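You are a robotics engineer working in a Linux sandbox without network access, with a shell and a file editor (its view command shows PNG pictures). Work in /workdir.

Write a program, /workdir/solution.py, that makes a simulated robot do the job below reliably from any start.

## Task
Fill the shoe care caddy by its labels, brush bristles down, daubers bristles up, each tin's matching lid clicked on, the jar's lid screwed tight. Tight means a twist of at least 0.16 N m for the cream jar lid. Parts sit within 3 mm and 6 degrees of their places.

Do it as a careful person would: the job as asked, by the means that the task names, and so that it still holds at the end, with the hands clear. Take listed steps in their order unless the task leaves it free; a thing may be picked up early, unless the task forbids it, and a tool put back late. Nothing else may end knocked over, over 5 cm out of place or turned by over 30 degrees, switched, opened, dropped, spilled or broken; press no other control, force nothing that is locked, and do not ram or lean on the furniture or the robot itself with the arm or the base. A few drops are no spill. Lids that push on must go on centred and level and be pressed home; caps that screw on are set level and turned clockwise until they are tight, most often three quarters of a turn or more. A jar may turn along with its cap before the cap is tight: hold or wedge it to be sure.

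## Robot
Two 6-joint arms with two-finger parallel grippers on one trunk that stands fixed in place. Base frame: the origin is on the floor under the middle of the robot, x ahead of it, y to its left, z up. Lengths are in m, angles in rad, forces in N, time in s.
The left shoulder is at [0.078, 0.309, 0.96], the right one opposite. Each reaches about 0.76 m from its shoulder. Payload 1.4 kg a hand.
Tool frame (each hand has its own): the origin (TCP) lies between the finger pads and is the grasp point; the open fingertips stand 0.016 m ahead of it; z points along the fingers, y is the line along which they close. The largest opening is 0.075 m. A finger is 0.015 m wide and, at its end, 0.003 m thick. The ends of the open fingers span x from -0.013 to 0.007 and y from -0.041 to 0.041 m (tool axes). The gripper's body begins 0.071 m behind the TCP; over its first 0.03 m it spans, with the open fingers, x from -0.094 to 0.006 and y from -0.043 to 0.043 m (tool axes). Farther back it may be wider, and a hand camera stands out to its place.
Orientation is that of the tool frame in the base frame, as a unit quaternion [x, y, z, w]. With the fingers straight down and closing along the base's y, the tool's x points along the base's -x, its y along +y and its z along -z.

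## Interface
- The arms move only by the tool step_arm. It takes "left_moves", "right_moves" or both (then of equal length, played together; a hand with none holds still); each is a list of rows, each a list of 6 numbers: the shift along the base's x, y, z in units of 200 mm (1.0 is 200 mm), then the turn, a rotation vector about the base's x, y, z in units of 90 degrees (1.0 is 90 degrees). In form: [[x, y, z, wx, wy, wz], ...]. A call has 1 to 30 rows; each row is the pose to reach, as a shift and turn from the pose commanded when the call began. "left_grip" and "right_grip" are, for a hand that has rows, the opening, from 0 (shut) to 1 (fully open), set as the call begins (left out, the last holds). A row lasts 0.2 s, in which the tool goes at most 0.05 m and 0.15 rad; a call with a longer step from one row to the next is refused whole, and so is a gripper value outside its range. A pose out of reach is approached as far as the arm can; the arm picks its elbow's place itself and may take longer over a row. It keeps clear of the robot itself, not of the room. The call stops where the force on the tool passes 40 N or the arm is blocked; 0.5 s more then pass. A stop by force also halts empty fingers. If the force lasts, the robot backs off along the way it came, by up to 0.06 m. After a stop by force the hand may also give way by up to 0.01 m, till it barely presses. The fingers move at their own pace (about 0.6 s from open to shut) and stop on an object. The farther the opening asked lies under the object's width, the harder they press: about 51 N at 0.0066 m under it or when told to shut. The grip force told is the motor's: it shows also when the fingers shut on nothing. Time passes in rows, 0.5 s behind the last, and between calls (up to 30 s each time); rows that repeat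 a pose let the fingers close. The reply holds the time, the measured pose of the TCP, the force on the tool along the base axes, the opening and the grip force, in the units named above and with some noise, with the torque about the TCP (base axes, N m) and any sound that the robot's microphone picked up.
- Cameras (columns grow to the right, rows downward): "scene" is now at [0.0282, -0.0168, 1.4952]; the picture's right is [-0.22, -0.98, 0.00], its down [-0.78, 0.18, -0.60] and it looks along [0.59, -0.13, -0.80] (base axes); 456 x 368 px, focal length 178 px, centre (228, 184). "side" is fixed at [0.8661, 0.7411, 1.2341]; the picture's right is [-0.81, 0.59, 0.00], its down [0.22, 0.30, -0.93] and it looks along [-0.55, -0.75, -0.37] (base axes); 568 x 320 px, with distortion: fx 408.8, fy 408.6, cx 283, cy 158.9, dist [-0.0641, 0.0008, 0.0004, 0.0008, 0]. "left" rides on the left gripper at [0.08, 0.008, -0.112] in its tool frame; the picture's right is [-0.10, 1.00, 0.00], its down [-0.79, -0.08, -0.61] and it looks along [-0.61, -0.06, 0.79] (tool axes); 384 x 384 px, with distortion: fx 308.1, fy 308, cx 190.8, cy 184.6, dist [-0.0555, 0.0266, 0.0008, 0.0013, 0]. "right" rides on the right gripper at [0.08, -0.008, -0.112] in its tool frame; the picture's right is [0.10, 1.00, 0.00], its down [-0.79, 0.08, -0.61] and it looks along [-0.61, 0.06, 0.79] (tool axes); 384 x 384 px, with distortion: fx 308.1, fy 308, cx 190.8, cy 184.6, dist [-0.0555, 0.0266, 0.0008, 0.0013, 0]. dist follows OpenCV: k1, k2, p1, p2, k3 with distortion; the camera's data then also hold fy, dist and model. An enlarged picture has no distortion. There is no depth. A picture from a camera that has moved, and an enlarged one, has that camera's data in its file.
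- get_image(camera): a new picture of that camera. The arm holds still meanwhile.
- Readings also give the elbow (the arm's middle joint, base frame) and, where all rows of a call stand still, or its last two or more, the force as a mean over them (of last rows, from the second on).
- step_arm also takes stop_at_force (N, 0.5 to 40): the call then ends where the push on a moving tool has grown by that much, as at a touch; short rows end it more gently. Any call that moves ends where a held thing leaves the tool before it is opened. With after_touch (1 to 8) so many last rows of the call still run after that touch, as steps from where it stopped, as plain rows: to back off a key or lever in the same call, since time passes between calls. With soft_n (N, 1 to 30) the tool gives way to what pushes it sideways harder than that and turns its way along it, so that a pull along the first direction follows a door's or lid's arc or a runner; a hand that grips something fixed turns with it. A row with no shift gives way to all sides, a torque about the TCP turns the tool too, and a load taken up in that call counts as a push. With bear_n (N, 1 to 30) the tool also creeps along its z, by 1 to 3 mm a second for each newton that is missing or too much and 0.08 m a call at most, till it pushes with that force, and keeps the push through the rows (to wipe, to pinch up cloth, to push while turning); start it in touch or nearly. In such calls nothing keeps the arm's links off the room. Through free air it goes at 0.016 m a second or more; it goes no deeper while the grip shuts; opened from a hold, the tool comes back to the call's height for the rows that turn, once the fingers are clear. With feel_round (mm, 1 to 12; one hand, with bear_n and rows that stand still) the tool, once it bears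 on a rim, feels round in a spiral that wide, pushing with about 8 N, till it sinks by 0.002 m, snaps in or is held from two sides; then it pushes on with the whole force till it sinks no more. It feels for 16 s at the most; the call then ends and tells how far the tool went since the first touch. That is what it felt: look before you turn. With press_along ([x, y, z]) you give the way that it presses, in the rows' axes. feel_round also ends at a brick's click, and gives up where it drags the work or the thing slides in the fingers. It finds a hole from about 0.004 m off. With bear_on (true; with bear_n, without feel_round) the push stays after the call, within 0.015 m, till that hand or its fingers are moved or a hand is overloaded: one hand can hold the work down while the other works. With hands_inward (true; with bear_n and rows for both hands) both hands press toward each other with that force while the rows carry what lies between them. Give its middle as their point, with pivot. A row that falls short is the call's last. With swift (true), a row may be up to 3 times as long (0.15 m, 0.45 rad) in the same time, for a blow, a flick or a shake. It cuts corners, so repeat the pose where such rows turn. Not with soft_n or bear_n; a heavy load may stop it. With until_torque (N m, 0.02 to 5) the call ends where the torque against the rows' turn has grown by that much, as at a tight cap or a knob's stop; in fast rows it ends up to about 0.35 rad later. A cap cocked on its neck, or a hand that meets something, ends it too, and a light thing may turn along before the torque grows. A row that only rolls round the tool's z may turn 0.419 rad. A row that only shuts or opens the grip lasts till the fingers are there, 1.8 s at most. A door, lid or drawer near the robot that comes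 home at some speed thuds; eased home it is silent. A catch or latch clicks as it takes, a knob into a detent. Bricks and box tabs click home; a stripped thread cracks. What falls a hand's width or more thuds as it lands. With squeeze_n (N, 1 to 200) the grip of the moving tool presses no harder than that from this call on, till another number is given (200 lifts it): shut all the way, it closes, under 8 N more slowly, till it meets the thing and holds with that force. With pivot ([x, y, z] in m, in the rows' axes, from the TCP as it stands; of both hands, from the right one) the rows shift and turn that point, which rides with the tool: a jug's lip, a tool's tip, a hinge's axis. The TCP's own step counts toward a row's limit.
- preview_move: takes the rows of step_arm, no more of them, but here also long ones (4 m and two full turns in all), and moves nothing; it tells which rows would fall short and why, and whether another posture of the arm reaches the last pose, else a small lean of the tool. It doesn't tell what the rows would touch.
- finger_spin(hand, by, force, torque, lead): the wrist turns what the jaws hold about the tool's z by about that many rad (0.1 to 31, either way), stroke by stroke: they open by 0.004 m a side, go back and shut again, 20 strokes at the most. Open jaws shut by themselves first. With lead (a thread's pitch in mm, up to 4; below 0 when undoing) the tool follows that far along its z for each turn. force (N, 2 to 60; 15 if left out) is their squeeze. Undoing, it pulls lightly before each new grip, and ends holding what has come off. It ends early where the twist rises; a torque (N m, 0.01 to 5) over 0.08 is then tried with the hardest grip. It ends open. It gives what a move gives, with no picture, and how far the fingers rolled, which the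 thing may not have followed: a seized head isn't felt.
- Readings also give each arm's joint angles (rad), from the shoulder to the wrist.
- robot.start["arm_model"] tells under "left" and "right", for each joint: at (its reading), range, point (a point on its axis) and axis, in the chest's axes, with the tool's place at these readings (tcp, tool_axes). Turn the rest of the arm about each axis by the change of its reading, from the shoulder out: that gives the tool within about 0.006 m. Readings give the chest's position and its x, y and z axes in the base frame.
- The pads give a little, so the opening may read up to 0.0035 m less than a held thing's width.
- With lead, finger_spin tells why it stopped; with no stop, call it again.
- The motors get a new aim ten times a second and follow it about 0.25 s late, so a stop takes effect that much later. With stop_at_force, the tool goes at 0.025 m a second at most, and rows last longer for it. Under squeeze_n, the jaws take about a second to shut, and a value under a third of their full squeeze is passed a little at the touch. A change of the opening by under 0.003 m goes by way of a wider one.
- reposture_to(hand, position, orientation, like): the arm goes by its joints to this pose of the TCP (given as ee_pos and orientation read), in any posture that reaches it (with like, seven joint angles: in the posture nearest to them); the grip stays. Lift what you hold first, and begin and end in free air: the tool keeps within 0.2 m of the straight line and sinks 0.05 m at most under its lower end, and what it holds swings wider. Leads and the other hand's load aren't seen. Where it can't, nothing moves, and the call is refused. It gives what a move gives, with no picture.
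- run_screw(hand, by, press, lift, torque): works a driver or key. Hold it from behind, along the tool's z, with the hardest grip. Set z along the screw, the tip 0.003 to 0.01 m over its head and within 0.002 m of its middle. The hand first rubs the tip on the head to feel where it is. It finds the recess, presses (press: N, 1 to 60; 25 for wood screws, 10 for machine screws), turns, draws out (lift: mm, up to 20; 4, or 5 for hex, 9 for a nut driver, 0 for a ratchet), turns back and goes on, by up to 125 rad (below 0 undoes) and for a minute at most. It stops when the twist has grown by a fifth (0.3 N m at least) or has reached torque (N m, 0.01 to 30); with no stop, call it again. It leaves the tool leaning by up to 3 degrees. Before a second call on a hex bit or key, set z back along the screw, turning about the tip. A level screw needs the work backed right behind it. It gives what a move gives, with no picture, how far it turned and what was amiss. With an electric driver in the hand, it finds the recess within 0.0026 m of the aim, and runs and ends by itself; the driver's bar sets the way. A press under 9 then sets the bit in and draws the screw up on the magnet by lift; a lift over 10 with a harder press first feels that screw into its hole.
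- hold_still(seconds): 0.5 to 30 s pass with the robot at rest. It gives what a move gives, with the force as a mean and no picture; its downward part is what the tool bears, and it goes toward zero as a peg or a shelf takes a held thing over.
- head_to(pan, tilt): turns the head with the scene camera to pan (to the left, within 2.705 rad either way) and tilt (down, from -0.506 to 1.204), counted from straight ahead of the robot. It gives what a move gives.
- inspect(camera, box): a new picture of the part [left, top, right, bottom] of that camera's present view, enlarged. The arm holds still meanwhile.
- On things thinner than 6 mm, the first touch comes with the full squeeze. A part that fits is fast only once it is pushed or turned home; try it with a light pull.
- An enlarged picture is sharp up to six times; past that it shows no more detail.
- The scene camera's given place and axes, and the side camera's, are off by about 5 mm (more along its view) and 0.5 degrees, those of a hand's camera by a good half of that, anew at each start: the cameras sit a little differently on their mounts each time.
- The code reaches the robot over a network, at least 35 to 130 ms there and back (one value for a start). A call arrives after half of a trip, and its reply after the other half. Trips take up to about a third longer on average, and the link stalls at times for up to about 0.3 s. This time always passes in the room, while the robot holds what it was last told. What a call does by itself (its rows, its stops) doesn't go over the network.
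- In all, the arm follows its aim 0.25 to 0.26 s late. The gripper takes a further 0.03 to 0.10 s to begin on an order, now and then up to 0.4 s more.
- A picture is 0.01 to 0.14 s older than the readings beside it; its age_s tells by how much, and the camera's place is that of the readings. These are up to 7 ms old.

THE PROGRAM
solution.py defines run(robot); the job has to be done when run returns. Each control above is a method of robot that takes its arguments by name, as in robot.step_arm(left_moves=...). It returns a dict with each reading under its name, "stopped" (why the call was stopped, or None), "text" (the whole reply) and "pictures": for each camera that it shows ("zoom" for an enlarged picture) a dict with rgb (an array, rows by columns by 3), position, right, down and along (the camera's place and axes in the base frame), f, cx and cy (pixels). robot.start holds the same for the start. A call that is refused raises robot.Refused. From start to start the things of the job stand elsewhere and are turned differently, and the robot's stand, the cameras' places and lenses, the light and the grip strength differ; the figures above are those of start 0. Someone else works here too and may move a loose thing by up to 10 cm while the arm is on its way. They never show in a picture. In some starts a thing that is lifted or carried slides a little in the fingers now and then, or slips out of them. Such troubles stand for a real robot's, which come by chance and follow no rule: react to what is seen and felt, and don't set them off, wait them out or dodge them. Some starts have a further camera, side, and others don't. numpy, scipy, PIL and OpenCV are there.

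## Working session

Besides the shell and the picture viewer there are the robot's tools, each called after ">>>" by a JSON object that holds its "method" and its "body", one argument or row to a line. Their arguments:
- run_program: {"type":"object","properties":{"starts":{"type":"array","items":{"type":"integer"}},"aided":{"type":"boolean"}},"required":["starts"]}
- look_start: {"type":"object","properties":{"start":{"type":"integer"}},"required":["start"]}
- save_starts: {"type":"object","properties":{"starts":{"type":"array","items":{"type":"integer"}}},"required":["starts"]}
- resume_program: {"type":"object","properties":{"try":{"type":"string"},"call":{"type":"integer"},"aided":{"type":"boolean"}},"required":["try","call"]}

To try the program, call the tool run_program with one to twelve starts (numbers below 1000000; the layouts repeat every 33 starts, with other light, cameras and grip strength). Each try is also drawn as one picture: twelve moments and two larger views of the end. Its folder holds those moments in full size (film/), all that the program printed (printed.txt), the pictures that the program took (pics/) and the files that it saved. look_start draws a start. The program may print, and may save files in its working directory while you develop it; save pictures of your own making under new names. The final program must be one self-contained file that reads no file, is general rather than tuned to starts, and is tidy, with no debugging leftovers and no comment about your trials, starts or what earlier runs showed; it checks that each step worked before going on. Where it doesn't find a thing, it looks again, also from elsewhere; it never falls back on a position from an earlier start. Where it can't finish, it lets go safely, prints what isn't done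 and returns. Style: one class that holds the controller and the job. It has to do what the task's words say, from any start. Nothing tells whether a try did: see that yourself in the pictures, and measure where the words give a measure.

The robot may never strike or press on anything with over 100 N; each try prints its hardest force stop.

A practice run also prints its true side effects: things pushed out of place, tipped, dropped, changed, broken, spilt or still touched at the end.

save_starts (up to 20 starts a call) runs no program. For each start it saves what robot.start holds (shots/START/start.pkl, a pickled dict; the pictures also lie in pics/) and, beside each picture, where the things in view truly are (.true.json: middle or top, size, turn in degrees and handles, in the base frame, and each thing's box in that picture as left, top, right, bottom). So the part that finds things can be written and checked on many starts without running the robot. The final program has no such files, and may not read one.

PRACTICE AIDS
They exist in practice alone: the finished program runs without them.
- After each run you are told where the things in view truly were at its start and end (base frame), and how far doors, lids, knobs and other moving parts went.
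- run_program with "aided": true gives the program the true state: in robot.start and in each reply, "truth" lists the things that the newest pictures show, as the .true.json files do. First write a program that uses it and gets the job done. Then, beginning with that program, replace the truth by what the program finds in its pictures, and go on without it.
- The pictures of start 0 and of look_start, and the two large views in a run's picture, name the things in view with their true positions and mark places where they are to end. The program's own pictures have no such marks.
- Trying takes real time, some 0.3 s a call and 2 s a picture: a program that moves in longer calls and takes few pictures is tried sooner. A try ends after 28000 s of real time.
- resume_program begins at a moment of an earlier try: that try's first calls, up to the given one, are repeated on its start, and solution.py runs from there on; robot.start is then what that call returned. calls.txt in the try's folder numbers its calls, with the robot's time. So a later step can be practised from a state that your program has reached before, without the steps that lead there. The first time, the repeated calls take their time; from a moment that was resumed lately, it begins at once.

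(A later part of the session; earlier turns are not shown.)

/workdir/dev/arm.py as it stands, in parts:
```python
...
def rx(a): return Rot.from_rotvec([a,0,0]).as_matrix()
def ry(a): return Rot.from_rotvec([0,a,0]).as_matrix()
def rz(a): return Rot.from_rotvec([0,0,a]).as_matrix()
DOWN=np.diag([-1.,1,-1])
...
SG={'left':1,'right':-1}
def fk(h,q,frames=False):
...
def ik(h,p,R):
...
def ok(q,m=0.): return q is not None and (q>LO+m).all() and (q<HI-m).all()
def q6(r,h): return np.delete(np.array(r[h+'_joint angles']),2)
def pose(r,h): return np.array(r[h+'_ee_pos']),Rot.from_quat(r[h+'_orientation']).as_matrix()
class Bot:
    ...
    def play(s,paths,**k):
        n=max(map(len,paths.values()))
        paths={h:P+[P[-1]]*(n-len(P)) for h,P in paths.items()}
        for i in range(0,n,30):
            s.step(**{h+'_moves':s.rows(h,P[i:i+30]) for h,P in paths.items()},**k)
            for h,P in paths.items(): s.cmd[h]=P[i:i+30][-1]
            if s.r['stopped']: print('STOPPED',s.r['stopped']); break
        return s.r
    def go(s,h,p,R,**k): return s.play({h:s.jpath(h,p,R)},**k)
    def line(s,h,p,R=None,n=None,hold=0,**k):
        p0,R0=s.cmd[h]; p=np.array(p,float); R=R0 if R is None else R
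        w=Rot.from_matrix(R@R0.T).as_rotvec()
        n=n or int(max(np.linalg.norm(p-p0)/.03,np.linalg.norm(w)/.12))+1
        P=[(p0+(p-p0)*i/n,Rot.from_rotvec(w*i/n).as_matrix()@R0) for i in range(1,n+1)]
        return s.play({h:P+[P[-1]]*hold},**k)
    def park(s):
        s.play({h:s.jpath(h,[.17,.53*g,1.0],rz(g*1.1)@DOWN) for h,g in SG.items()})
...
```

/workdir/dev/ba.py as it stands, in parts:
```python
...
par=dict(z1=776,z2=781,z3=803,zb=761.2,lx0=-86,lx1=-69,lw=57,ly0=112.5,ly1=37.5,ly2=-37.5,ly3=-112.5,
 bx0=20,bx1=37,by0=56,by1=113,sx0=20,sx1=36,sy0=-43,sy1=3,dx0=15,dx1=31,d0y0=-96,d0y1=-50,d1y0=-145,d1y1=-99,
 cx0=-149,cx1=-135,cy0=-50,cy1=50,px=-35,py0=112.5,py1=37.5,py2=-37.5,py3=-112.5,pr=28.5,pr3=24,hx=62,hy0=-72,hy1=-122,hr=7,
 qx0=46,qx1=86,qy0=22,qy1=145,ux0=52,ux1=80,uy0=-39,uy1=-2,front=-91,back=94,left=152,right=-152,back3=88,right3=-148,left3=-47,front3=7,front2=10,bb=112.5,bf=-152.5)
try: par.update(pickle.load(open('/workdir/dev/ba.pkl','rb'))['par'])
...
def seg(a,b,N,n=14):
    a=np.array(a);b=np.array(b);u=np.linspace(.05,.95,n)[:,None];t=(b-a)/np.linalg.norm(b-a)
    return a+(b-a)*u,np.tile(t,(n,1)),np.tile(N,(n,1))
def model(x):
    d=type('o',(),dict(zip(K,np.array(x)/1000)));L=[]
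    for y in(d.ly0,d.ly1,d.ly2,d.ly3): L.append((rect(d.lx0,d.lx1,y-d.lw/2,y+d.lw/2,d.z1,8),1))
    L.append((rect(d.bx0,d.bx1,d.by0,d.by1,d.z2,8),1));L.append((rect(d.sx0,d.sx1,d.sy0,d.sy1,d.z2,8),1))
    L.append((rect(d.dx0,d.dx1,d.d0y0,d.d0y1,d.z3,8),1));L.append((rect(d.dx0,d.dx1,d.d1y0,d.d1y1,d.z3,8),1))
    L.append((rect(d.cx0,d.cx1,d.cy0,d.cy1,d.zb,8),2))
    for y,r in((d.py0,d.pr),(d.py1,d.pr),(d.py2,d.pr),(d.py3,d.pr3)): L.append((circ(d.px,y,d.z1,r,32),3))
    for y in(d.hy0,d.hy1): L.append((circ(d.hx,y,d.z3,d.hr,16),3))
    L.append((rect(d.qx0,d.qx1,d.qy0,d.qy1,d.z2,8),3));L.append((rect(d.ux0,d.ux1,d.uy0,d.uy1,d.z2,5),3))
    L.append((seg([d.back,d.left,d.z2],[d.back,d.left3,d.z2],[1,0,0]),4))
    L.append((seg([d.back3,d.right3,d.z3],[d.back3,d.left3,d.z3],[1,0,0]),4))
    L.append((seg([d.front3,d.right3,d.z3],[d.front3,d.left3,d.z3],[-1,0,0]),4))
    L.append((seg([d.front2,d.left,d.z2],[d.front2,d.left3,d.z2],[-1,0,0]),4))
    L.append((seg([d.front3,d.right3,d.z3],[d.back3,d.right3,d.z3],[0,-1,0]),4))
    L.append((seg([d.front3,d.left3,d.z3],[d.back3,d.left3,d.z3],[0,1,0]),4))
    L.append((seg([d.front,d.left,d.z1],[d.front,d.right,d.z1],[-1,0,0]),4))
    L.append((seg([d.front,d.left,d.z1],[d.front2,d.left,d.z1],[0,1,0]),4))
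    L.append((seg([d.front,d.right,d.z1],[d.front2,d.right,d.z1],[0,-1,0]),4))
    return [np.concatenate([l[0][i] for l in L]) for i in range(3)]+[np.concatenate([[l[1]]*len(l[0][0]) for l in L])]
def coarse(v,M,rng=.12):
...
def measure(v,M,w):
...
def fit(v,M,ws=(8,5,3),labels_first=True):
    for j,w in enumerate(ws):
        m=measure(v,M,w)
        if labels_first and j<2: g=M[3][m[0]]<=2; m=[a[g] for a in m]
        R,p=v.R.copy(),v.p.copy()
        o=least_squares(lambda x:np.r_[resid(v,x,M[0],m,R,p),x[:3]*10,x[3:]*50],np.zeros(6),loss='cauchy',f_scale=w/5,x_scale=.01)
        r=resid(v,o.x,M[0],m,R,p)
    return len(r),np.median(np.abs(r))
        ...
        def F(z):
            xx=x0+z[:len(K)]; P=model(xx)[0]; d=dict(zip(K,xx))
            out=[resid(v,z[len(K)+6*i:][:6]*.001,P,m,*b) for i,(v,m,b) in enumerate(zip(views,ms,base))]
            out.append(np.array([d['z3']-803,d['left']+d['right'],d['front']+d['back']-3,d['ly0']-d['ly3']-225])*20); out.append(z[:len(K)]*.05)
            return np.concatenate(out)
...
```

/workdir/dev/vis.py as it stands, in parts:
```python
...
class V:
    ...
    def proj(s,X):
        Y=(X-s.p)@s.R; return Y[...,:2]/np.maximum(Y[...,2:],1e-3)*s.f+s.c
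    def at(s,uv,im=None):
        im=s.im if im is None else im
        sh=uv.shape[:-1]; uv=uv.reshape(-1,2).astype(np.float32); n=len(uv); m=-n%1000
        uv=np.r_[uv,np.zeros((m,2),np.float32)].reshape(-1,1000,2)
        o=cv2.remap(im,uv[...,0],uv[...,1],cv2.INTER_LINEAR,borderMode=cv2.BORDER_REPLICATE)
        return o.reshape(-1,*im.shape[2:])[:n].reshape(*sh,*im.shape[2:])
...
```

View /workdir/v.png

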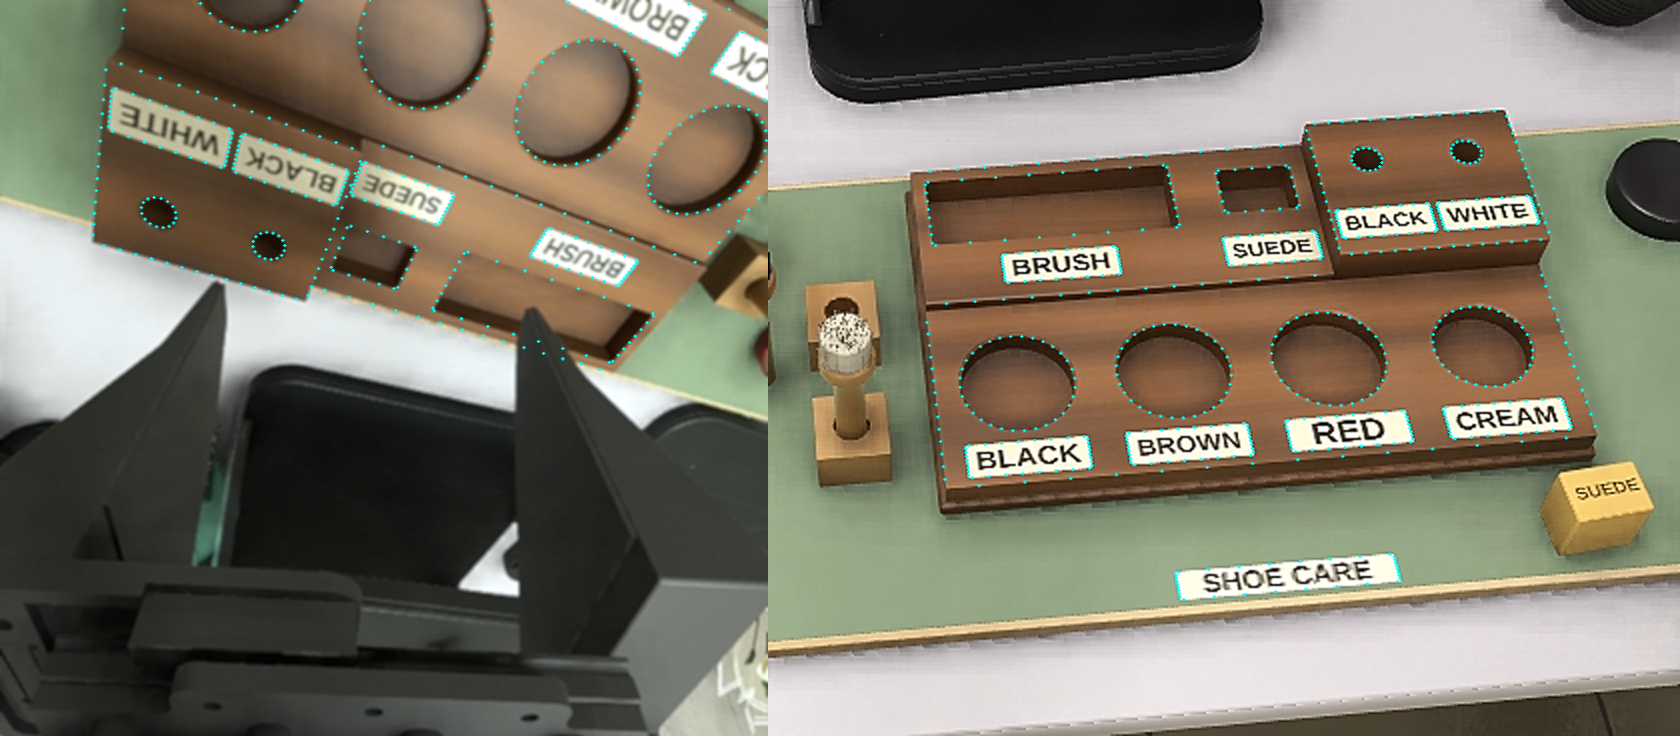

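```bash
cd /workdir; cat > dev/cal0.py <<'E'
import sys; sys.path.insert(0,'/workdir/dev')
from ba import *
from arm import fk,q6,pose,ik
D=pickle.load(open('/workdir/dev/ba.pkl','rb')); views=D['views']
S=[v for v in views if v.e is None]
d=np.array([np.r_[(v.p-v.p0)*1000,np.degrees(Rot.from_matrix(v.R@v.R0.T).as_rotvec())*10] for v in S]); print(d.mean(0),d.std(0))
print([ (len([1 for k in M[3][measure(v,M,3)[0]] if k==2])) for M in [model(np.array([par[k] for k in K]))] for v in views])
for h in('right','left'):
  print(h)
  for v in views:
    if v.e and v.e['h']==h:
        r=v.e['r']; q=q6(r,h); p,R=pose(r,h); p=p-[.385,-.15,0]
        dR=v.R@v.R0.T; pt=v.p+dR@(p-v.p0)
        az=np.arctan2(p[1]-.15-.3*(1 if h=='left' else -1),p[0]+.385-.06)
        A=Rot.from_rotvec([0,0,-az]).as_matrix()
        print(np.degrees(q).round(0),' dp',A@(pt-p)*1000,' dR',np.degrees(A@Rot.from_matrix(dR).as_rotvec()),' lag',np.degrees(q-ik(h,*v.e['cmd'])))
E
python3 dev/cal0.py
```

```text
[-16.3   2.   -1.3   0.9  -9.3  -0.1] [3.6 8.3 6.5 3.1 2.6 2.2]
[4, 0, 0, 21, 0, 0, 11, 24, 0, 0, 0, 0, 13, 0, 0, 0, 9, 0, 0, 24, 10, 11, 0, 0, 0, 0, 0, 3, 0, 11, 10, 0, 0, 5, 0, 32, 21, 20, 32, 32, 32, 26, 4, 32, 32, 30, 32, 32, 30, 30]
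right
[ 48.  41.  74.  65.  92. -54.]  dp [-4.9 -9.2  4.1]  dR [-2.9  1.7 -1.2]  lag [-0.3 -1.3  1.   0.7 -0.8  2. ]
[39. 44. 67. 77. 92.  7.]  dp [-2.4 -4.8  4.7]  dR [-2.7  1.  -1. ]  lag [-0.5 -1.4  1.5 -1.1  0.5  1.2]
[ 13.   6. 109.  58.  83.  21.]  dp [-5.7 -0.2  1.8]  dR [-1.3  1.6 -0.8]  lag [ 0.7  1.4 -1.3  1.9  1.1 -1.1]
[ 10.  16.  99.  63.  77. -38.]  dp [-5.7 -3.4  4. ]  dR [-1.6  1.5 -0.9]  lag [ 0.7 -0.8  0.8 -0.8  0.9  2.7]
[ 30.   4. 118.  46.  94.  52.]  dp [-4.  -2.5 -0.9]  dR [-1.6  1.4 -0.9]  lag [-0.4  1.1 -0.9  1.1 -1.  -2.8]
[15. 17. 92. 63. 85. -1.]  dp [-5.7 -0.8  4.3]  dR [-1.6  1.2 -1.3]  lag [ 0.  -1.5  1.6 -1.6  1.2  2.7]
[ 47.  38.  67.  83.  87. -35.]  dp [-4.7 -6.6  5. ]  dR [-2.8  1.2 -0.9]  lag [-0.3 -1.3  1.3 -1.2 -0.9  1.2]
[ 46.  23.  87.  73.  96. -53.]  dp [-4.4 -7.2  5.2]  dR [-2.7  0.7 -1.2]  lag [-0.4 -1.3  1.1 -1.3 -1.3  1.3]
[19. 20. 97. 50. 97. 59.]  dp [-2.3  1.5  1. ]  dR [-1.5  1.1 -0.6]  lag [ 0.5  1.5 -0.8  1.   0.1 -2.1]
[ 39.  38.  65.  66. 104.  38.]  dp [-3.7 -0.9  2.3]  dR [-2.   0.7 -1.1]  lag [-0.3 -1.2  1.1 -1.6 -1.4  1.3]
[ 5. 30. 78. 75. 95. 42.]  dp [-0.2  1.3  4.5]  dR [-1.4  0.9 -0.7]  lag [ 0.2  1.3 -0.1 -1.2  1.1 -0.8]
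[ 5. 27. 93. 66. 89. 58.]  dp [-0.  -0.8  3.2]  dR [-1.4  1.  -0.6]  lag [-0.5  1.7 -0.9  1.7  1.2 -2.3]
[ 39.  14. 109.  47.  86. -27.]  dp [-7.7 -7.3  0.6]  dR [-2.3  1.8 -1.5]  lag [-0.3  1.2 -0.6  0.7  0.6  1.8]
[31. 36. 65. 74. 98. 21.]  dp [-4.8  0.9  4.4]  dR [-1.8  0.8 -0.5]  lag [ 0.4 -1.6  1.6 -1.7 -1.  -2.2]
[ 10.  18. 104.  48.  92.  12.]  dp [-3.7 -1.   2.2]  dR [-0.9  1.2 -1.4]  lag [-0.7  1.4 -0.9  1.  -1.1  1.4]
[38. 39. 62. 74. 93. 17.]  dp [-4.5 -0.2  3.7]  dR [-2.3  1.  -0.8]  lag [-0.5 -1.7  1.2 -1.9 -0.9 -1. ]
[ 14.  15. 111.  57.  89.  20.]  dp [-3.7 -1.   3.6]  dR [-1.6  1.5 -0.6]  lag [ 0.4  1.2 -1.   2.3  1.2 -0.7]
[29. 41. 77. 67. 96.  6.]  dp [-0.8 -2.8  5.1]  dR [-1.9  0.5 -1.2]  lag [-0.4 -1.5  1.6 -1.5 -1.6  1.2]
left
[45. 47. 59. 64. 87. 32.]  dp [-11.8   7.8  -3.1]  dR [-1.3  2.3  2.2]  lag [-0.3 -0.8  0.9  0.9  0.6 -1. ]
[ 47.  32.  75.  64.  84. -17.]  dp [-14.7   8.6  -4.6]  dR [-0.8  2.6  2.6]  lag [-0.3  1.2 -0.4 -0.1  0.6  2.7]
[54. 47. 67. 43. 84. -4.]  dp [-14.9  10.6  -9.2]  dR [-1.1  3.   1.6]  lag [-0.4 -1.   1.1  1.4  0.3 -1.2]
[50. 36. 74. 68. 96. 35.]  dp [-12.4   2.8  -3.8]  dR [-1.1  2.   2.1]  lag [ 0.5  1.4 -1.   1.1 -0.5 -1.7]
[44. 39. 65. 52. 98. 42.]  dp [-10.7   3.6  -5.7]  dR [-1.9  2.2  1.2]  lag [ 0.1 -1.4  1.3  0.9 -0.6 -1. ]
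[ 58.  66.  30.  81. 105. -57.]  dp [-11.8  15.   -6.7]  dR [-0.1  1.8  2.9]  lag [-0.5 -1.2  0.7 -0.6 -0.9  0.9]
[50. 43. 68. 62. 93. 50.]  dp [-11.5   4.   -5.1]  dR [-1.   2.2  1.8]  lag [ 0.4  1.8 -1.1  1.   0.9 -2.3]
[48. 59. 33. 78. 91. 60.]  dp [-8.2  4.6 -3.7]  dR [-1.2  1.7  1.9]  lag [ 0.5 -2.3  2.7 -4.5  1.1 -2. ]
[ 53.  60.  40.  56.  89. -23.]  dp [-13.4  12.2 -10.9]  dR [-1.1  2.8  2.2]  lag [-0.4  1.7 -1.   1.5  0.5  2.5]
[47. 37. 71. 52. 86.  4.]  dp [-13.7   5.6  -6.7]  dR [-1.2  2.6  1.4]  lag [ 0.4  1.9 -1.5  0.9  0.7 -2.1]
[ 51.  57.  38.  67. 102.  52.]  dp [-10.    6.8  -7.4]  dR [-1.5  1.9  1.6]  lag [-0.4 -1.7  2.  -1.9 -1.3 -2.6]
[46. 46. 68. 68. 88. 33.]  dp [-11.4   4.8  -2.9]  dR [-0.8  2.3  2.6]  lag [ 0.4  1.3 -0.3  0.7  1.7  2. ]
[ 45.  45.  73.  56.  78. -44.]  dp [-13.2  10.1  -5.1]  dR [-0.6  2.8  2.4]  lag [ 0.5  1.6 -0.7  0.8  0.6  2.7]
[ 52.  29.  93.  42. 107.  31.]  dp [-13.1   8.1  -8.4]  dR [-1.4  2.   1.8]  lag [-0.3  1.3 -0.8  0.7 -0.9 -1.3]
[ 57.  40.  59.  60. 104.  53.]  dp [-10.5   6.1  -8.7]  dR [-1.2  1.9  1.4]  lag [-0.3 -1.7  1.4 -2.5  0.7 -2.5]
[50. 44. 61. 57. 86. 14.]  dp [-13.3   5.4  -5.5]  dR [-1.1  2.6  2. ]  lag [ 0.3 -1.5 -0.4  0.5  1.4  2.8]
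[43. 51. 41. 73. 96. 23.]  dp [-10.    4.4  -2.9]  dR [-1.6  2.   1.7]  lag [ 0.3 -2.5  3.2 -3.1 -1.3 -1.5]
[49. 51. 55. 72. 83. 12.]  dp [-11.8   4.8  -3.3]  dR [-0.9  2.5  2.2]  lag [ 0.3  1.4 -0.4 -0.5 -0.7 -2.5]
[46. 31. 86. 43. 84.  0.]  dp [-16.    5.4  -6.7]  dR [-1.4  3.2  1.7]  lag [ 0.5  1.3 -0.9  2.9  0.4  1.8]
[59. 61. 25. 79. 95. -4.]  dp [-12.1   7.1  -7.5]  dR [-0.9  2.1  2.2]  lag [-0.2  0.8 -3.4 -2.1 -1.7  0.8]
```

```bash
cd /workdir; python3 - <<'E'
s=open('dev/ba.py').read()
s=s.replace("bb=112.5,bf=-152.5)","bb=112.5,bf=-152.5,lz1=782,lz2=788,lz3=803)")
s=s.replace("y+d.lw/2,d.z1,8)","y+d.lw/2,d.lz1,8)").replace("d.by1,d.z2,8","d.by1,d.lz2,8").replace("d.sy1,d.z2,8","d.sy1,d.lz2,8").replace("d.d0y1,d.z3,8","d.d0y1,d.lz3,8").replace("d.d1y1,d.z3,8","d.d1y1,d.lz3,8")
s=s.replace("d['z3']-803,","d['z3']-803,d['zb']-761.3,")
s=s.replace("out.append(z[:len(K)]*.05)","out.append(z[:len(K)]*.02)")
open('dev/ba.py','w').write(s)
E
python3 dev/ba.py | tail -2; python3 dev/cal0.py | head -1
```

```text
med 0.106129415798535 18799
{'z1': 782.0, 'z2': 788.1, 'z3': 803.0, 'zb': 761.3, 'lx0': -86.5, 'lx1': -69.0, 'lw': 57.0, 'ly0': 112.7, 'ly1': 37.7, 'ly2': -37.3, 'ly3': -112.3, 'bx0': 18.9, 'bx1': 36.4, 'by0': 55.3, 'by1': 112.3, 'sx0': 18.9, 'sx1': 36.5, 'sy0': -44.6, 'sy1': 2.3, 'dx0': 18.9, 'dx1': 36.5, 'd0y0': -98.4, 'd0y1': -51.4, 'd1y0': -149.1, 'd1y1': -102.1, 'cx0': -146.3, 'cx1': -131.9, 'cy0': -50.5, 'cy1': 51.0, 'px': -35.5, 'py0': 112.9, 'py1': 37.9, 'py2': -37.1, 'py3': -112.1, 'pr': 27.2, 'pr3': 23.6, 'hx': 67.9, 'hy0': -74.6, 'hy1': -125.3, 'hr': 7.5, 'qx0': 45.8, 'qx1': 86.5, 'qy0': 22.0, 'qy1': 145.5, 'ux0': 52.5, 'ux1': 80.1, 'uy0': -39.9, 'uy1': -2.2, 'front': -90.6, 'back': 93.6, 'left': 152.4, 'right': -152.4, 'back3': 93.7, 'right3': -152.0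, 'left3': -48.7, 'front3': 9.5, 'front2': 9.4, 'bb': 112.5, 'bf': -152.5, 'lz1': 783.5, 'lz2': 788.8, 'lz3': 804.0}
[-6.7  3.1  6.3  0.3 -1.3 -0.4] [3.7 8.1 6.3 2.9 2.7 2.2]
```

```bash
cd /workdir; python3 - <<'E'
s=open('dev/ba.py').read()
s=s.replace("d['front']+d['back']-3,d['ly0']-d['ly3']-225","d['front']+d['back'],d['ly0']-d['ly3']-222").replace("d['zb']-761.3,","(d['zb']-761.8)*.1,")
open('dev/ba.py','w').write(s)
E
python3 dev/ba.py | tail -2; python3 dev/cal0.py | head -1
cat > dev/chk.py <<'E'
import sys; sys.path.insert(0,'/workdir/dev')
from ba import *
from PIL import Image
D=pickle.load(open('/workdir/dev/ba.pkl','rb')); views=D['views']
S=[v for v in views if v.e is None]
M=model(np.array([par[k] for k in K]))
for f in sorted(glob.glob('/workdir/runs/005*/survey.pkl')):
    o=pickle.load(open(f,'rb')); v0=[v for v in S if (v.rgb==o['z'][1]['rgb']).all()][0]
    out=[]
    for k,y in((0,.41),(2,-.41)):
        v=V(o['z'][k]); v.p=v0.p; v.R=v0.R
        for a,b,N in (([-.14,y,.761],[.1,y,.761],[0,np.sign(y),0]),([.1125,y*.95,.761],[.1125,y*.45,.761],[1,0,0]),([-.1525,y*.95,.761],[-.1525,y*.45,.761],[-1,0,0])):
            P,T,Nn=seg(a,b,N,40); ds=np.arange(-.012,.012,.0002)
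            pr=np.median(v.at(v.proj(P[:,None]+ds[None,:,None]*Nn[:,None])),0)
            g=np.gradient(pr[:,0]-pr[:,1]); g2=np.gradient(pr[:,2]-pr[:,0])
            out+=[ds[g.argmax()]*1000,ds[g2.argmax()]*1000]
    print(np.array(out))
v=views[24]
E
python3 dev/chk.py
```

```text
med 0.10675338379757521 18804
{'z1': 782.1, 'z2': 788.2, 'z3': 803.0, 'zb': 761.4, 'lx0': -86.8, 'lx1': -69.6, 'lw': 56.3, 'ly0': 111.2, 'ly1': 37.2, 'ly2': -36.9, 'ly3': -110.8, 'bx0': 17.2, 'bx1': 34.5, 'by0': 54.6, 'by1': 110.8, 'sx0': 17.2, 'sx1': 34.5, 'sy0': -44.0, 'sy1': 2.3, 'dx0': 17.1, 'dx1': 34.5, 'd0y0': -97.1, 'd0y1': -50.7, 'd1y0': -147.1, 'd1y1': -100.7, 'cx0': -145.7, 'cx1': -131.6, 'cy0': -49.9, 'cy1': 50.3, 'px': -36.5, 'py0': 111.3, 'py1': 37.4, 'py2': -36.6, 'py3': -110.6, 'pr': 26.9, 'pr3': 23.3, 'hx': 65.5, 'hy0': -73.6, 'hy1': -123.6, 'hr': 7.4, 'qx0': 43.7, 'qx1': 83.9, 'qy0': 21.7, 'qy1': 143.5, 'ux0': 50.3, 'ux1': 77.5, 'uy0': -39.4, 'uy1': -2.1, 'front': -90.9, 'back': 90.9, 'left': 150.3, 'right': -150.3, 'back3': 90.9, 'right3': -149.9, 'left3': -48.0, 'front3': 7.8, 'front2': 7.8, 'bb': 112.5, 'bf': -152.5, 'lz1': 783.5, 'lz2': 788.9, 'lz3': 803.9}
[-3.7  1.5 -3.8  0.4 -2.2 -0.4] [3.7 7.8 6.3 2.9 2.7 2.2]
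[-3.   0.6 -3.4  0.  -4.   1.4 -3.4 -1.4 -3.8 -1.  -5.6 11.8]
[-3.8 -0.8 -3.2 -0.2 -4.   1.8 -4.2 -1.4 -3.8 -0.2 -4.2  3. ]
[-3.6 -0.2 -3.2 -0.2 -3.6  0.8 -4.  -0.4 -4.  -0.4 -4.   1.2]
[  0.4  -1.6  -4.   -0.4  -4.4   0.2 -11.2   3.   -3.6  -0.2   0.8   1.2]
[-4.  -0.4 -3.6  0.2 -5.4  3.2 -4.8 -0.8 -3.4  0.2  0.6  0. ]
[-3.4 -0.6 -4.4  0.8 -4.  -0.2 -3.8 -0.8 -3.8 -0.6 -3.8  0.8]
[-3.2 -0.6 -4.  -0.4 -3.6  1.  -4.4 -0.4 -3.6 -0.2  0.6  1. ]
[-3.8 -0.8 -4.  -0.2 -3.8  0.4 -4.6 -1.4 -3.4 -0.4 -3.8  1. ]
[-3.4 -0.2 -4.4 -0.2 -3.6  0.8 -3.8 -1.2 -3.6 -0.4  0.  -3.8]
[-1.4 -0.4 -3.6 -0.2 -3.8  0.6 -3.8 -0.8 -4.  -0.4 -4.4  1. ]
[-3.4 -0.2 -3.4  0.  -4.   0.6 -3.4 -0.6 -3.6 -0.4 -3.4  1.2]
[-3.2 -0.8 -3.4  0.2 -4.   0.2 -4.4 -1.2 -3.8 -0.4  0.6  1.2]
```

```bash
cd /workdir
cat > dev/cal1.py <<'E'
import sys; sys.path.insert(0,'/workdir/dev')
from ba import *
from arm import fk,q6,pose,ik,SG,rx,ry,rz
np.set_printoptions(precision=2,suppress=True,linewidth=170)
D=pickle.load(open('/workdir/dev/ba.pkl','rb')); views=D['views']
M=model(np.array([par[k] for k in K])); C=np.array([.385,-.15,0])
def axes(h,F):
    s=SG[h]; return [-s*F[0][1][:,2],F[1][1][:,1],F[2][1][:,1],F[3][1][:,1],s*F[4][1][:,2],-s*F[5][1][:,0]]
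def grav(h,q):
    p,R,F=fk(h,q,True); A=axes(h,F)
    ms=[(1,1.3,(F[1][0]+F[2][0])/2),(2,1.0,(F[2][0]+F[3][0])/2),(3,.45,(F[3][0]+F[4][0])/2),(4,.4,F[4][0]),(5,.7,p+R@[.035,0,-.1])]
    return np.array([sum(A[j]@np.cross(c-F[j][0],[0,0,-9.81*m]) for k,m,c in ms if k>=j) for j in range(6)])
for h in('right','left'):
    vs=[v for v in views if v.e and v.e['h']==h]
    obs=[]
    for v in vs:
        r=v.e['r']; q=q6(r,h); m=measure(v,M,3)
        p,R=fk(h,q); obs.append((v,q,m,grav(h,q),np.clip((q-ik(h,*v.e['cmd']))/.01,-1,1),R.T@(v.p0+C-p),R.T@v.R0,v.p.copy(),v.R.copy()))
    pc=np.mean([o[5] for o in obs],0); Rc=Rot.from_matrix([o[6] for o in obs]).mean().as_matrix()
    print(h,pc*1000,np.std([o[5] for o in obs],0)*1000)
    def cam(x,o,use):
        v,q,m,g,sg,_,_,_,_=o
        q=q+x[:6]+use[0]*x[6:12]*g+use[1]*x[12:18]*sg+use[3]*x[30:36]*(q-np.array([.6,.6,1.2,1.1,1.57,0]))+use[4]*x[36:42]*np.tanh(g/.1)
        p,R=fk(h,q); 
        B=Rot.from_rotvec(x[24:27]*use[2]).as_matrix(); b=np.array([.06,.3*SG[h],.92]); p=B@(p-b)+b+x[27:30]*use[2]; R=B@R
        return p+R@(pc+x[18:21])-C,R@Rc@Rot.from_rotvec(x[21:24]).as_matrix()
    for use in([0,0,0,0,0],[1,0,0,0,0],[0,1,0,0,0],[1,1,0,0,0],[1,1,1,0,0],[1,1,0,1,0],[1,1,0,0,1],[1,1,1,1,1]):
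        def F(x):
            out=[]
            for o in obs:
                v=o[0]; v.p,v.R=cam(x,o,use); m=o[2]; out.append(((v.proj(M[0][m[0][::3]])-m[1][::3])*m[2][::3]).sum(1))
            return np.r_[np.concatenate(out),x*np.r_[[10]*18,[1000]*3,[500]*3,[100]*6,[30]*12]]
        x=least_squares(F,np.zeros(42),loss='soft_l1',x_scale=.01).x; r=F(x)
        E=[]
        for o in obs:
            p,R=cam(x,o,use); t=np.array([0,-.02,.135]); E.append(np.r_[(p+R@t-o[7]-o[8]@t)*1000,np.degrees(Rot.from_matrix(R@o[8].T).as_rotvec())])
        print(use,'px %.2f'%np.sqrt(np.mean(r**2)),'rms',np.sqrt(np.mean(np.square(E),0)))
        if use in([1,1,0,0,0],[1,1,1,1,1]): print('   off',np.degrees(x[:6]),'flex',np.degrees(x[6:12]),'lash',np.degrees(x[12:18]),'\n   cam',x[18:21]*1000,np.degrees(x[21:24]),'base',np.degrees(x[24:27]),x[27:30]*1000,'\n   gain',x[30:36],'gl',np.degrees(x[36:]))
    print(np.array([o[3] for o in obs]).mean(0),np.array([o[3] for o in obs]).std(0))
E
time python3 dev/cal1.py
```

```text
right [  80.66   -8.57 -111.53] [0.65 1.03 0.62]
[0, 0, 0, 0, 0] px 2.96 rms [1.75 2.68 3.21 0.72 1.12 0.36]
[1, 0, 0, 0, 0] px 2.34 rms [1.51 2.48 2.19 0.76 0.7  0.36]
[0, 1, 0, 0, 0] px 2.35 rms [2.01 2.15 2.38 0.33 1.16 0.37]
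[1, 1, 0, 0, 0] px 1.95 rms [1.71 2.2  1.76 0.74 0.73 0.34]
   off [ 0.1   3.79 -2.47  6.98  2.23  1.47] flex [ 0.   -0.14 -0.81  3.33  1.14 -3.19] lash [ 0.25  0.25  0.18  0.16 -0.03 -0.42] 
   cam [ 8.06 -0.88  7.69] [-0.08  0.97  0.43] base [0. 0. 0.] [0. 0. 0.] 
   gain [0. 0. 0. 0. 0. 0.] gl [0. 0. 0. 0. 0. 0.]
[1, 1, 1, 0, 0] px 0.79 rms [0.96 0.86 0.64 0.31 0.35 0.26]
[1, 1, 0, 1, 0] px 1.33 rms [2.58 1.51 1.21 0.61 0.96 0.52]
[1, 1, 0, 0, 1] px 1.96 rms [1.68 2.19 1.75 0.71 0.74 0.33]
[1, 1, 1, 1, 1] px 0.67 rms [0.62 0.71 0.69 0.33 0.2  0.24]
   off [ 0.84 -8.93  2.43  5.42  1.52  1.95] flex [ 0.    1.02 -1.09  1.32  1.93 -3.37] lash [ 0.14  0.28  0.24  0.1   0.08 -0.31] 
   cam [ 2.32 -0.42 -3.05] [0.43 0.44 0.19] base [-0.02 -1.07  0.01] [ 11.18  -1.39 -18.26] 
   gain [-0.   -0.11  0.01 -0.01  0.02  0.  ] gl [-0.   -0.56  0.25  0.02 -0.24  0.21]
[ 0.    8.13  4.59 -0.37  0.06 -0.01] [0.   1.57 0.22 0.2  0.28 0.05]
left [  80.04    7.83 -111.61] [0.89 1.22 0.89]
[0, 0, 0, 0, 0] px 1.99 rms [1.43 1.68 1.12 0.34 0.6  0.31]
[1, 0, 0, 0, 0] px 1.86 rms [1.31 1.87 1.58 0.39 0.68 0.3 ]
[0, 1, 0, 0, 0] px 1.60 rms [1.3  1.28 1.15 0.31 0.58 0.22]
[1, 1, 0, 0, 0] px 1.51 rms [1.12 1.51 1.25 0.3  0.53 0.24]
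   off [-1.46 -0.81  1.41  2.92 -1.53  0.8 ] flex [-0.    0.15 -0.53  1.77  1.55 -2.57] lash [ 0.18 -0.   -0.13 -0.09  0.   -0.14] 
   cam [2.08 1.79 2.5 ] [ 1.22 -0.26 -0.36] base [0. 0. 0.] [0. 0. 0.] 
   gain [0. 0. 0. 0. 0. 0.] gl [0. 0. 0. 0. 0. 0.]
[1, 1, 1, 0, 0] px 0.99 rms [0.96 0.69 0.87 0.28 0.21 0.21]
[1, 1, 0, 1, 0] px 1.58 rms [0.85 1.78 1.21 0.3  0.45 0.29]
[1, 1, 0, 0, 1] px 1.51 rms [1.1  1.55 1.22 0.3  0.45 0.25]
[1, 1, 1, 1, 1] px 0.92 rms [0.73 0.68 0.79 0.24 0.16 0.23]
   off [-0.65 -2.68  3.5   1.9  -2.77  1.94] flex [-0.    0.43 -0.77  2.24  1.43 34.37] lash [ 0.25  0.1  -0.01  0.    0.09 -0.15] 
   cam [ 3.05  0.13 -2.54] [1.02 0.08 0.05] base [ 0.26 -1.66  0.01] [ 9.03  4.94 -2.97] 
   gain [ 0.   -0.03  0.    0.03  0.02  0.  ] gl [-0.   -0.27  0.34 -0.19  0.04 -4.2 ]
[ 0.   10.76  4.89 -0.11  0.11 -0.02] [0.   1.05 0.22 0.21 0.24 0.06]
real	0m25.622s
user	0m45.410s
sys	0m0.259s
```

```bash
cd /workdir; cat > solution.py <<'E'
import sys,os,time; sys.path.insert(0,'/workdir/dev')
from arm import *
def run(robot):
    b=Bot(robot); h='right'; log=[]
    def rec(tag):
        r=b.r; log.append((tag,r['clock'],ik(h,*b.cmd[h]),q6(r,h),pose(r,h),b.cmd[h],r[h+'_wrist_force'],r[h+'_moment']))
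    b.go(h,[.42,-.2,.88],rz(.3)@ry(-.2)@DOWN); rec('go')
    for i in range(6): b.r=robot.hold_still(seconds=.5 if i<4 else 3); rec('hold')
    q0=ik(h,*b.cmd[h])
    for sg in (1,-1):
      for k in (0,1,2,3,4,5,6,7,6,5,4,3,2,1,0,-1,-2,-3):
        q=q0+k*np.radians([.15,.4*sg,-.4*sg,.4,.4,.7])
        b.play({h:[fk(h,q)]}); rec('step')
    for i in range(3): b.r=robot.hold_still(seconds=1); rec('hold')
    pickle.dump(log,open('log.pkl','wb'))
E
cat > dev/l1.py <<'E'
import pickle,sys,glob,numpy as np
np.set_printoptions(precision=2,suppress=True,linewidth=170)
L=pickle.load(open(sorted(glob.glob('/workdir/runs/*/log.pkl'))[-1],'rb'))
q0=L[0][2]
for e in L[:27]+L[-4:]: print(e[0],e[1],np.degrees(e[2]-q0),np.degrees(e[3]-q0),(e[4][0]-L[0][5][0])*1000,e[6])
E
```

```text
(no output)
```

>>> {"method": "run_program", "body": {
  "starts": [3]
}}

```text
start 3: the program ran to its end; ended at 47 s after 46 calls; force stops 0; side effects: none; picture: runs/007_start3/film.png
truly, at the start (base frame, m): black wax tin middle [0.316, 0.099, 0.775], turned -11.0 degrees; brown wax tin middle [0.364, 0.274, 0.771], turned 45.0 degrees; red wax tin middle [0.426, 0.119, 0.775], turned 89.0 degrees; shoe cream jar middle [0.448, 0.233, 0.787], turned -59.0 degrees; horsehair brush middle [0.438, -0.499, 0.779], turned -72.0 degrees; suede block middle [0.255, -0.542, 0.778], turned 139.0 degrees; black dauber middle [0.395, 0.04, 0.811], turned -90.0 degrees; white dauber middle [0.282, 0.033, 0.811], turned 179.0 degrees; black wax lid middle [0.445, -0.385, 0.769], turned -90.0 degrees; brown wax lid middle [0.219, -0.32, 0.765], turned -163.0 degrees; red wax lid middle [0.345, -0.496, 0.769], turned 35.0 degrees; cream jar lid middle [0.241, 0.271, 0.764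], turned -61.0 degrees; shoe care caddy middle [0.385, -0.15, 0.782], turned -90.0 degrees; shoe care work board middle [0.365, -0.15, 0.768], turned -90.0 degrees; loose side post middle [0.661, -0.105, 0.926], turned -112.0 degrees; lower side post middle [0.641, -0.2, 0.832], turned -88.0 degrees
truly, at the end (base frame, m): black wax tin middle [0.316, 0.099, 0.775], turned -11.0 degrees; brown wax tin middle [0.364, 0.274, 0.771], turned 45.0 degrees; red wax tin middle [0.426, 0.119, 0.775], turned 89.0 degrees; shoe cream jar middle [0.448, 0.233, 0.787], turned -59.0 degrees; horsehair brush middle [0.438, -0.499, 0.779], turned -72.0 degrees; suede block middle [0.255, -0.542, 0.778], turned 139.0 degrees; black dauber middle [0.395, 0.04, 0.811], turned -90.0 degrees; white dauber middle [0.282, 0.033, 0.811], turned 179.0 degrees; black wax lid middle [0.445, -0.385, 0.769], turned -90.0 degrees; brown wax lid middle [0.219, -0.32, 0.765], turned -163.0 degrees; red wax lid middle [0.345, -0.496, 0.769], turned 35.0 degrees; cream jar lid middle [0.241, 0.271, 0.764], turned -61.0 degrees; shoe care caddy middle [0.385, -0.15, 0.782], turned -90.0 degrees; shoe care work board middle [0.365, -0.15, 0.768], turned -90.0 degrees; lower side post middle [0.641, -0.2, 0.832], turned -88.0 degrees; loose side post middle [0.661, -0.105, 0.926], turned -112.0 degrees
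```

```bash
cd /workdir; python3 dev/l1.py
```

```text
go 1.6 [0. 0. 0. 0. 0. 0.] [ 0.25 -1.2  -0.72  2.51  0.05  2.16] [-6.3  1.4  9.9] [0.4, -0.1, 1.3]
hold 2.7 [0. 0. 0. 0. 0. 0.] [ 0.13 -1.2  -0.72  0.97  0.05  0.39] [ 1.   1.7 10. ] [0.5, 0.2, 1.4]
hold 3.8 [0. 0. 0. 0. 0. 0.] [ 0.13 -1.2  -0.72  0.97  0.05  0.39] [0.9 1.6 9.9] [0.7, 1.7, 1.4]
hold 4.8 [0. 0. 0. 0. 0. 0.] [ 0.13 -1.2  -0.72  0.97  0.05  0.39] [0.8 1.5 9.8] [0.5, 1.0, 3.2]
hold 5.9 [0. 0. 0. 0. 0. 0.] [ 0.13 -1.09 -0.6   0.97  0.05  0.39] [0.7 1.4 9.6] [0.2, 0.0, 2.0]
hold 9.5 [0. 0. 0. 0. 0. 0.] [ 0.13 -1.09 -0.6   0.97  0.05  0.39] [0.4 1.1 9.2] [0.6, 0.7, 2.6]
hold 13.0 [0. 0. 0. 0. 0. 0.] [ 0.13 -1.09 -0.49  0.85  0.05  0.39] [0.2 0.9 8.9] [0.5, 0.9, 2.0]
step 13.8 [ 0. -0.  0.  0.  0.  0.] [ 0.13 -1.09 -0.49  0.85  0.05  0.39] [0.1 0.9 8.8] [-0.9, 0.1, 1.5]
step 14.6 [ 0.15  0.4  -0.4   0.4   0.4   0.7 ] [ 0.13 -0.92 -0.49  0.74  0.05  0.39] [0.5 1.  7.6] [-2.5, -1.1, 0.9]
step 15.5 [ 0.3  0.8 -0.8  0.8  0.8  1.4] [ 0.25 -0.4  -0.49  0.74  0.1   0.67] [-0.3  1.5  4.6] [-3.5, -1.0, 1.1]
step 16.3 [ 0.45  1.2  -1.2   1.2   1.2   2.1 ] [ 0.42 -0.   -0.49  0.74  0.62  1.42] [-1.   1.6  2.2] [-3.9, -2.1, 0.0]
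step 17.1 [ 0.6  1.6 -1.6  1.6  1.6  2.8] [ 0.36  0.23 -0.49  0.74  0.85  1.88] [-1.1  0.9  0.5] [-4.8, -1.4, -1.1]
step 17.8 [ 0.75  2.   -2.    2.    2.    3.5 ] [ 0.42  1.09 -1.29  1.43  1.14  2.79] [-0.9  1.2 -1.7] [-5.8, -1.5, -0.3]
step 18.7 [ 0.9  2.4 -2.4  2.4  2.4  4.2] [ 0.42  1.2  -1.41  1.71  1.54  3.19] [-1.5  0.5 -1.6] [-3.6, -2.4, -0.8]
step 19.7 [ 1.05  2.8  -2.8   2.8   2.8   4.9 ] [ 0.42  1.43 -1.46  1.94  1.94  4.11] [-2.4 -0.1 -2.7] [-6.4, -3.2, -0.1]
step 20.7 [ 0.9  2.4 -2.4  2.4  2.4  4.2] [ 0.42  1.83 -1.69  2.11  1.94  4.11] [-2.   0.1 -3.8] [-3.7, -2.6, -0.9]
step 21.7 [ 0.75  2.   -2.    2.    2.    3.5 ] [ 0.42  1.83 -1.81  2.11  1.82  3.88] [-1.8  0.1 -3.6] [-3.1, -0.7, 0.2]
step 22.5 [ 0.6  1.6 -1.6  1.6  1.6  2.8] [ 0.42  1.72 -1.81  2.06  1.82  3.59] [-1.1  0.3 -3.3] [2.3, 0.2, 1.0]
step 23.3 [ 0.45  1.2  -1.2   1.2   1.2   2.1 ] [ 0.42  1.72 -1.81  1.71  1.71  2.79] [ 0.1 -0.3 -3.3] [3.4, -0.1, 1.4]
step 24.1 [ 0.3  0.8 -0.8  0.8  0.8  1.4] [ 0.36  1.72 -1.18  1.25  1.54  2.1 ] [-1.  -0.9 -5.3] [4.5, 1.5, -0.1]
step 24.9 [ 0.15  0.4  -0.4   0.4   0.4   0.7 ] [ 0.25  1.72 -1.06  1.03  1.14  1.42] [-0.4 -0.9 -5.3] [4.5, 1.9, 0.1]
step 25.6 [ 0. -0.  0.  0.  0.  0.] [ 0.13  1.32 -0.6   0.57  0.73  0.79] [-1.  -0.8 -5.6] [6.7, 2.1, -0.4]
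step 26.4 [-0.15 -0.4   0.4  -0.4  -0.4  -0.7 ] [ 0.13  1.03 -0.38  0.34  0.22 -0.19] [-0.5 -0.3 -4.8] [5.8, 2.5, 0.1]
step 27.2 [-0.3 -0.8  0.8 -0.8 -0.8 -1.4] [ 0.13  0.69 -0.09  0.17 -0.18 -0.93] [-1.1  0.  -3.9] [6.4, 2.4, 0.8]
step 28.3 [-0.45 -1.2   1.2  -1.2  -1.2  -2.1 ] [ 0.02  0.4   0.31 -0.18 -0.58 -1.39] [-1.6  0.3 -3.7] [6.0, 3.4, 0.1]
step 29.1 [ 0. -0.  0.  0.  0.  0.] [ 0.02  0.29  0.31 -0.24 -0.58 -0.99] [-1.4  0.9 -3.1] [-0.1, 0.4, -0.7]
step 29.9 [ 0.15 -0.4   0.4   0.4   0.4   0.7 ] [ 0.25  0.29  0.31 -0.24 -0.3  -0.02] [-1.5  1.9 -3. ] [2.9, 1.0, 0.7]
step 42.7 [-0.45  1.2  -1.2  -1.2  -1.2  -2.1 ] [ 0.13 -0.   -0.2  -0.35 -0.3  -1.39] [2.3 1.5 1.3] [-6.6, -0.5, 0.3]
hold 44.2 [-0.45  1.2  -1.2  -1.2  -1.2  -2.1 ] [ 0.13  0.11 -0.32 -0.46 -0.3  -1.51] [3.  1.6 0.4] [-6.6, -1.4, -1.0]
hold 45.9 [-0.45  1.2  -1.2  -1.2  -1.2  -2.1 ] [ 0.13  0.11 -0.32 -0.46 -0.3  -1.51] [3.2 1.6 0.5] [-6.5, -0.2, -0.2]
hold 47.5 [-0.45  1.2  -1.2  -1.2  -1.2  -2.1 ] [ 0.13  0.11 -0.32 -0.46 -0.3  -1.51] [3.4 1.5 0.5] [-5.1, -1.3, -0.5]
```

```bash
cd /workdir
cat > solution.py <<'E'
import sys,os,time; sys.path.insert(0,'/workdir/dev')
from arm import *
def run(robot):
    b=Bot(robot); b.park(); out=[]
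    r=robot.head_to(pan=-0.1,tilt=1.0); ps=robot.get_image(camera='scene')['pictures']['scene']; pd=robot.start['pictures']['side']
    T={t['name']:t for t in robot.start['truth']}
    def shot(h,cam,box,tag):
        r=robot.inspect(camera=cam,box=[int(a) for a in box]); b.r=robot.hold_still(seconds=.5)
        out.append(dict(h=h,tag=tag,cam=cam,r={k:v for k,v in b.r.items() if k not in('pictures',)},pic=r['pictures']['zoom']))
    h='right'
    for p,R in (([.36,-.05,1.0],DOWN),([.36,-.05,1.0],rz(1.57)@DOWN),([.38,0.05,1.05],rz(1.2)@ry(-1.5)@DOWN),([.38,0.05,1.05],rz(1.2)@rx(1.5)@ry(-1.5)@DOWN)):
        if not ok(ik(h,np.array(p),R)): print('no',p); continue
        b.go(h,p,R); robot.hold_still(seconds=1)
        c=np.array(p)+R@[.02,0,-.11]
        for cam,P in(('scene',ps),('side',pd)):
            u,v=proj(P,c); w=P['f']*.2/np.linalg.norm(c-P['position']); H,W=P['rgb'].shape[:2]; hh=w*H/W
            if cam=='side': w*=1.5;hh*=1.5
            u=np.clip(u,w,W-w);v=np.clip(v,hh,H-hh)
            shot(h,cam,[u-w,v-hh,u+w,v+hh],'grip')
    b.park()
    for h,names in (('left',['black wax tin','red wax tin','shoe cream jar','cream jar lid','white dauber']),('right',['brown wax lid','black wax lid','horsehair brush','suede block'])):
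        for n in names:
            c=np.array(T[n]['centre'])
            for tilt in (0.0,.6):
                az=np.arctan2(c[1]-.3*SG[h],c[0]-.06)
                R=rz(az)@ry(-tilt)@DOWN
                p=c+R@[0.015,0,-.06]
                if n=='white dauber': p=p+[0,0,.04]
                if n in('red wax tin','black wax tin'): p=c+R@[0.025,0,-.1]
                if not ok(ik(h,p,R),.02): print('no',n); continue
                b.go(h,b.cmd[h][0]*[.9,1,0]+[0,0,.96],b.cmd[h][1]); b.go(h,p*[.9,1,0]+[0,0,.96],R); b.line(h,p,hold=5)
                shot(h,h,[96,60,288,252],n)
        b.go(h,b.cmd[h][0]*[.9,1,0]+[0,0,.96],b.cmd[h][1]); b.park()
    pickle.dump(out,open('objs.pkl','wb'))
E
```

```text
(no output)
```

>>> {"method": "run_program", "body": {
  "starts": [4],
  "aided": true
}}

```text
start 4: the program ran to its end; ended at 143 s after 105 calls; force stops 0; side effects: none; picture: runs/008_start4/film.png
truly, at the start (base frame, m): black wax tin middle [0.305, 0.21, 0.775], turned 3.0 degrees; brown wax tin middle [0.396, 0.312, 0.775], turned 2.0 degrees; red wax tin middle [0.478, 0.209, 0.775], turned 100.0 degrees; shoe cream jar middle [0.5, 0.295, 0.787], turned -90.0 degrees; horsehair brush middle [0.447, -0.432, 0.779], turned 57.0 degrees; suede block middle [0.407, -0.315, 0.778], turned -164.0 degrees; black dauber middle [0.445, 0.14, 0.811], turned -90.0 degrees; white dauber middle [0.38, 0.14, 0.811], turned -90.0 degrees; black wax lid middle [0.495, -0.285, 0.769], turned -90.0 degrees; brown wax lid middle [0.268, -0.25, 0.765], turned 71.0 degrees; red wax lid middle [0.278, -0.369, 0.768], turned -102.0 degrees; cream jar lid middle [0.31, 0.355, 0.769], turned -104.0 degrees; spray trigger middle [0.672, -0.462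, 0.948], turned to -0.0 degrees (shut 0.0, open 20.0); shoe cleaner spray bottle middle [0.646, -0.464, 0.872], turned -174.0 degrees; shoe care caddy middle [0.435, -0.05, 0.782], turned -90.0 degrees
truly, at the end (base frame, m): black wax tin middle [0.305, 0.21, 0.775], turned 3.0 degrees; brown wax tin middle [0.396, 0.312, 0.775], turned 2.0 degrees; red wax tin middle [0.478, 0.209, 0.775], turned 100.0 degrees; shoe cream jar middle [0.5, 0.295, 0.787], turned -90.0 degrees; horsehair brush middle [0.447, -0.432, 0.779], turned 57.0 degrees; suede block middle [0.407, -0.315, 0.778], turned -164.0 degrees; black dauber middle [0.445, 0.14, 0.811], turned -90.0 degrees; white dauber middle [0.38, 0.14, 0.811], turned -90.0 degrees; black wax lid middle [0.495, -0.285, 0.769], turned -90.0 degrees; brown wax lid middle [0.268, -0.25, 0.765], turned 71.0 degrees; red wax lid middle [0.278, -0.369, 0.768], turned -102.0 degrees; cream jar lid middle [0.31, 0.355, 0.769], turned -104.0 degrees; measuring jug middle [0.1, -0.88, 0.872], turned 110.0 degrees; sponge middle [-0.07, -0.85, 0.816]
truly, parts that move: spray trigger turns from 0 (shut) to 20 (open) degrees: -0 at the start, -0 to -0 on the way, -0 at the end
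no [0.36, -0.05, 1.0]
no [0.36, -0.05, 1.0]
no brown wax lid
```

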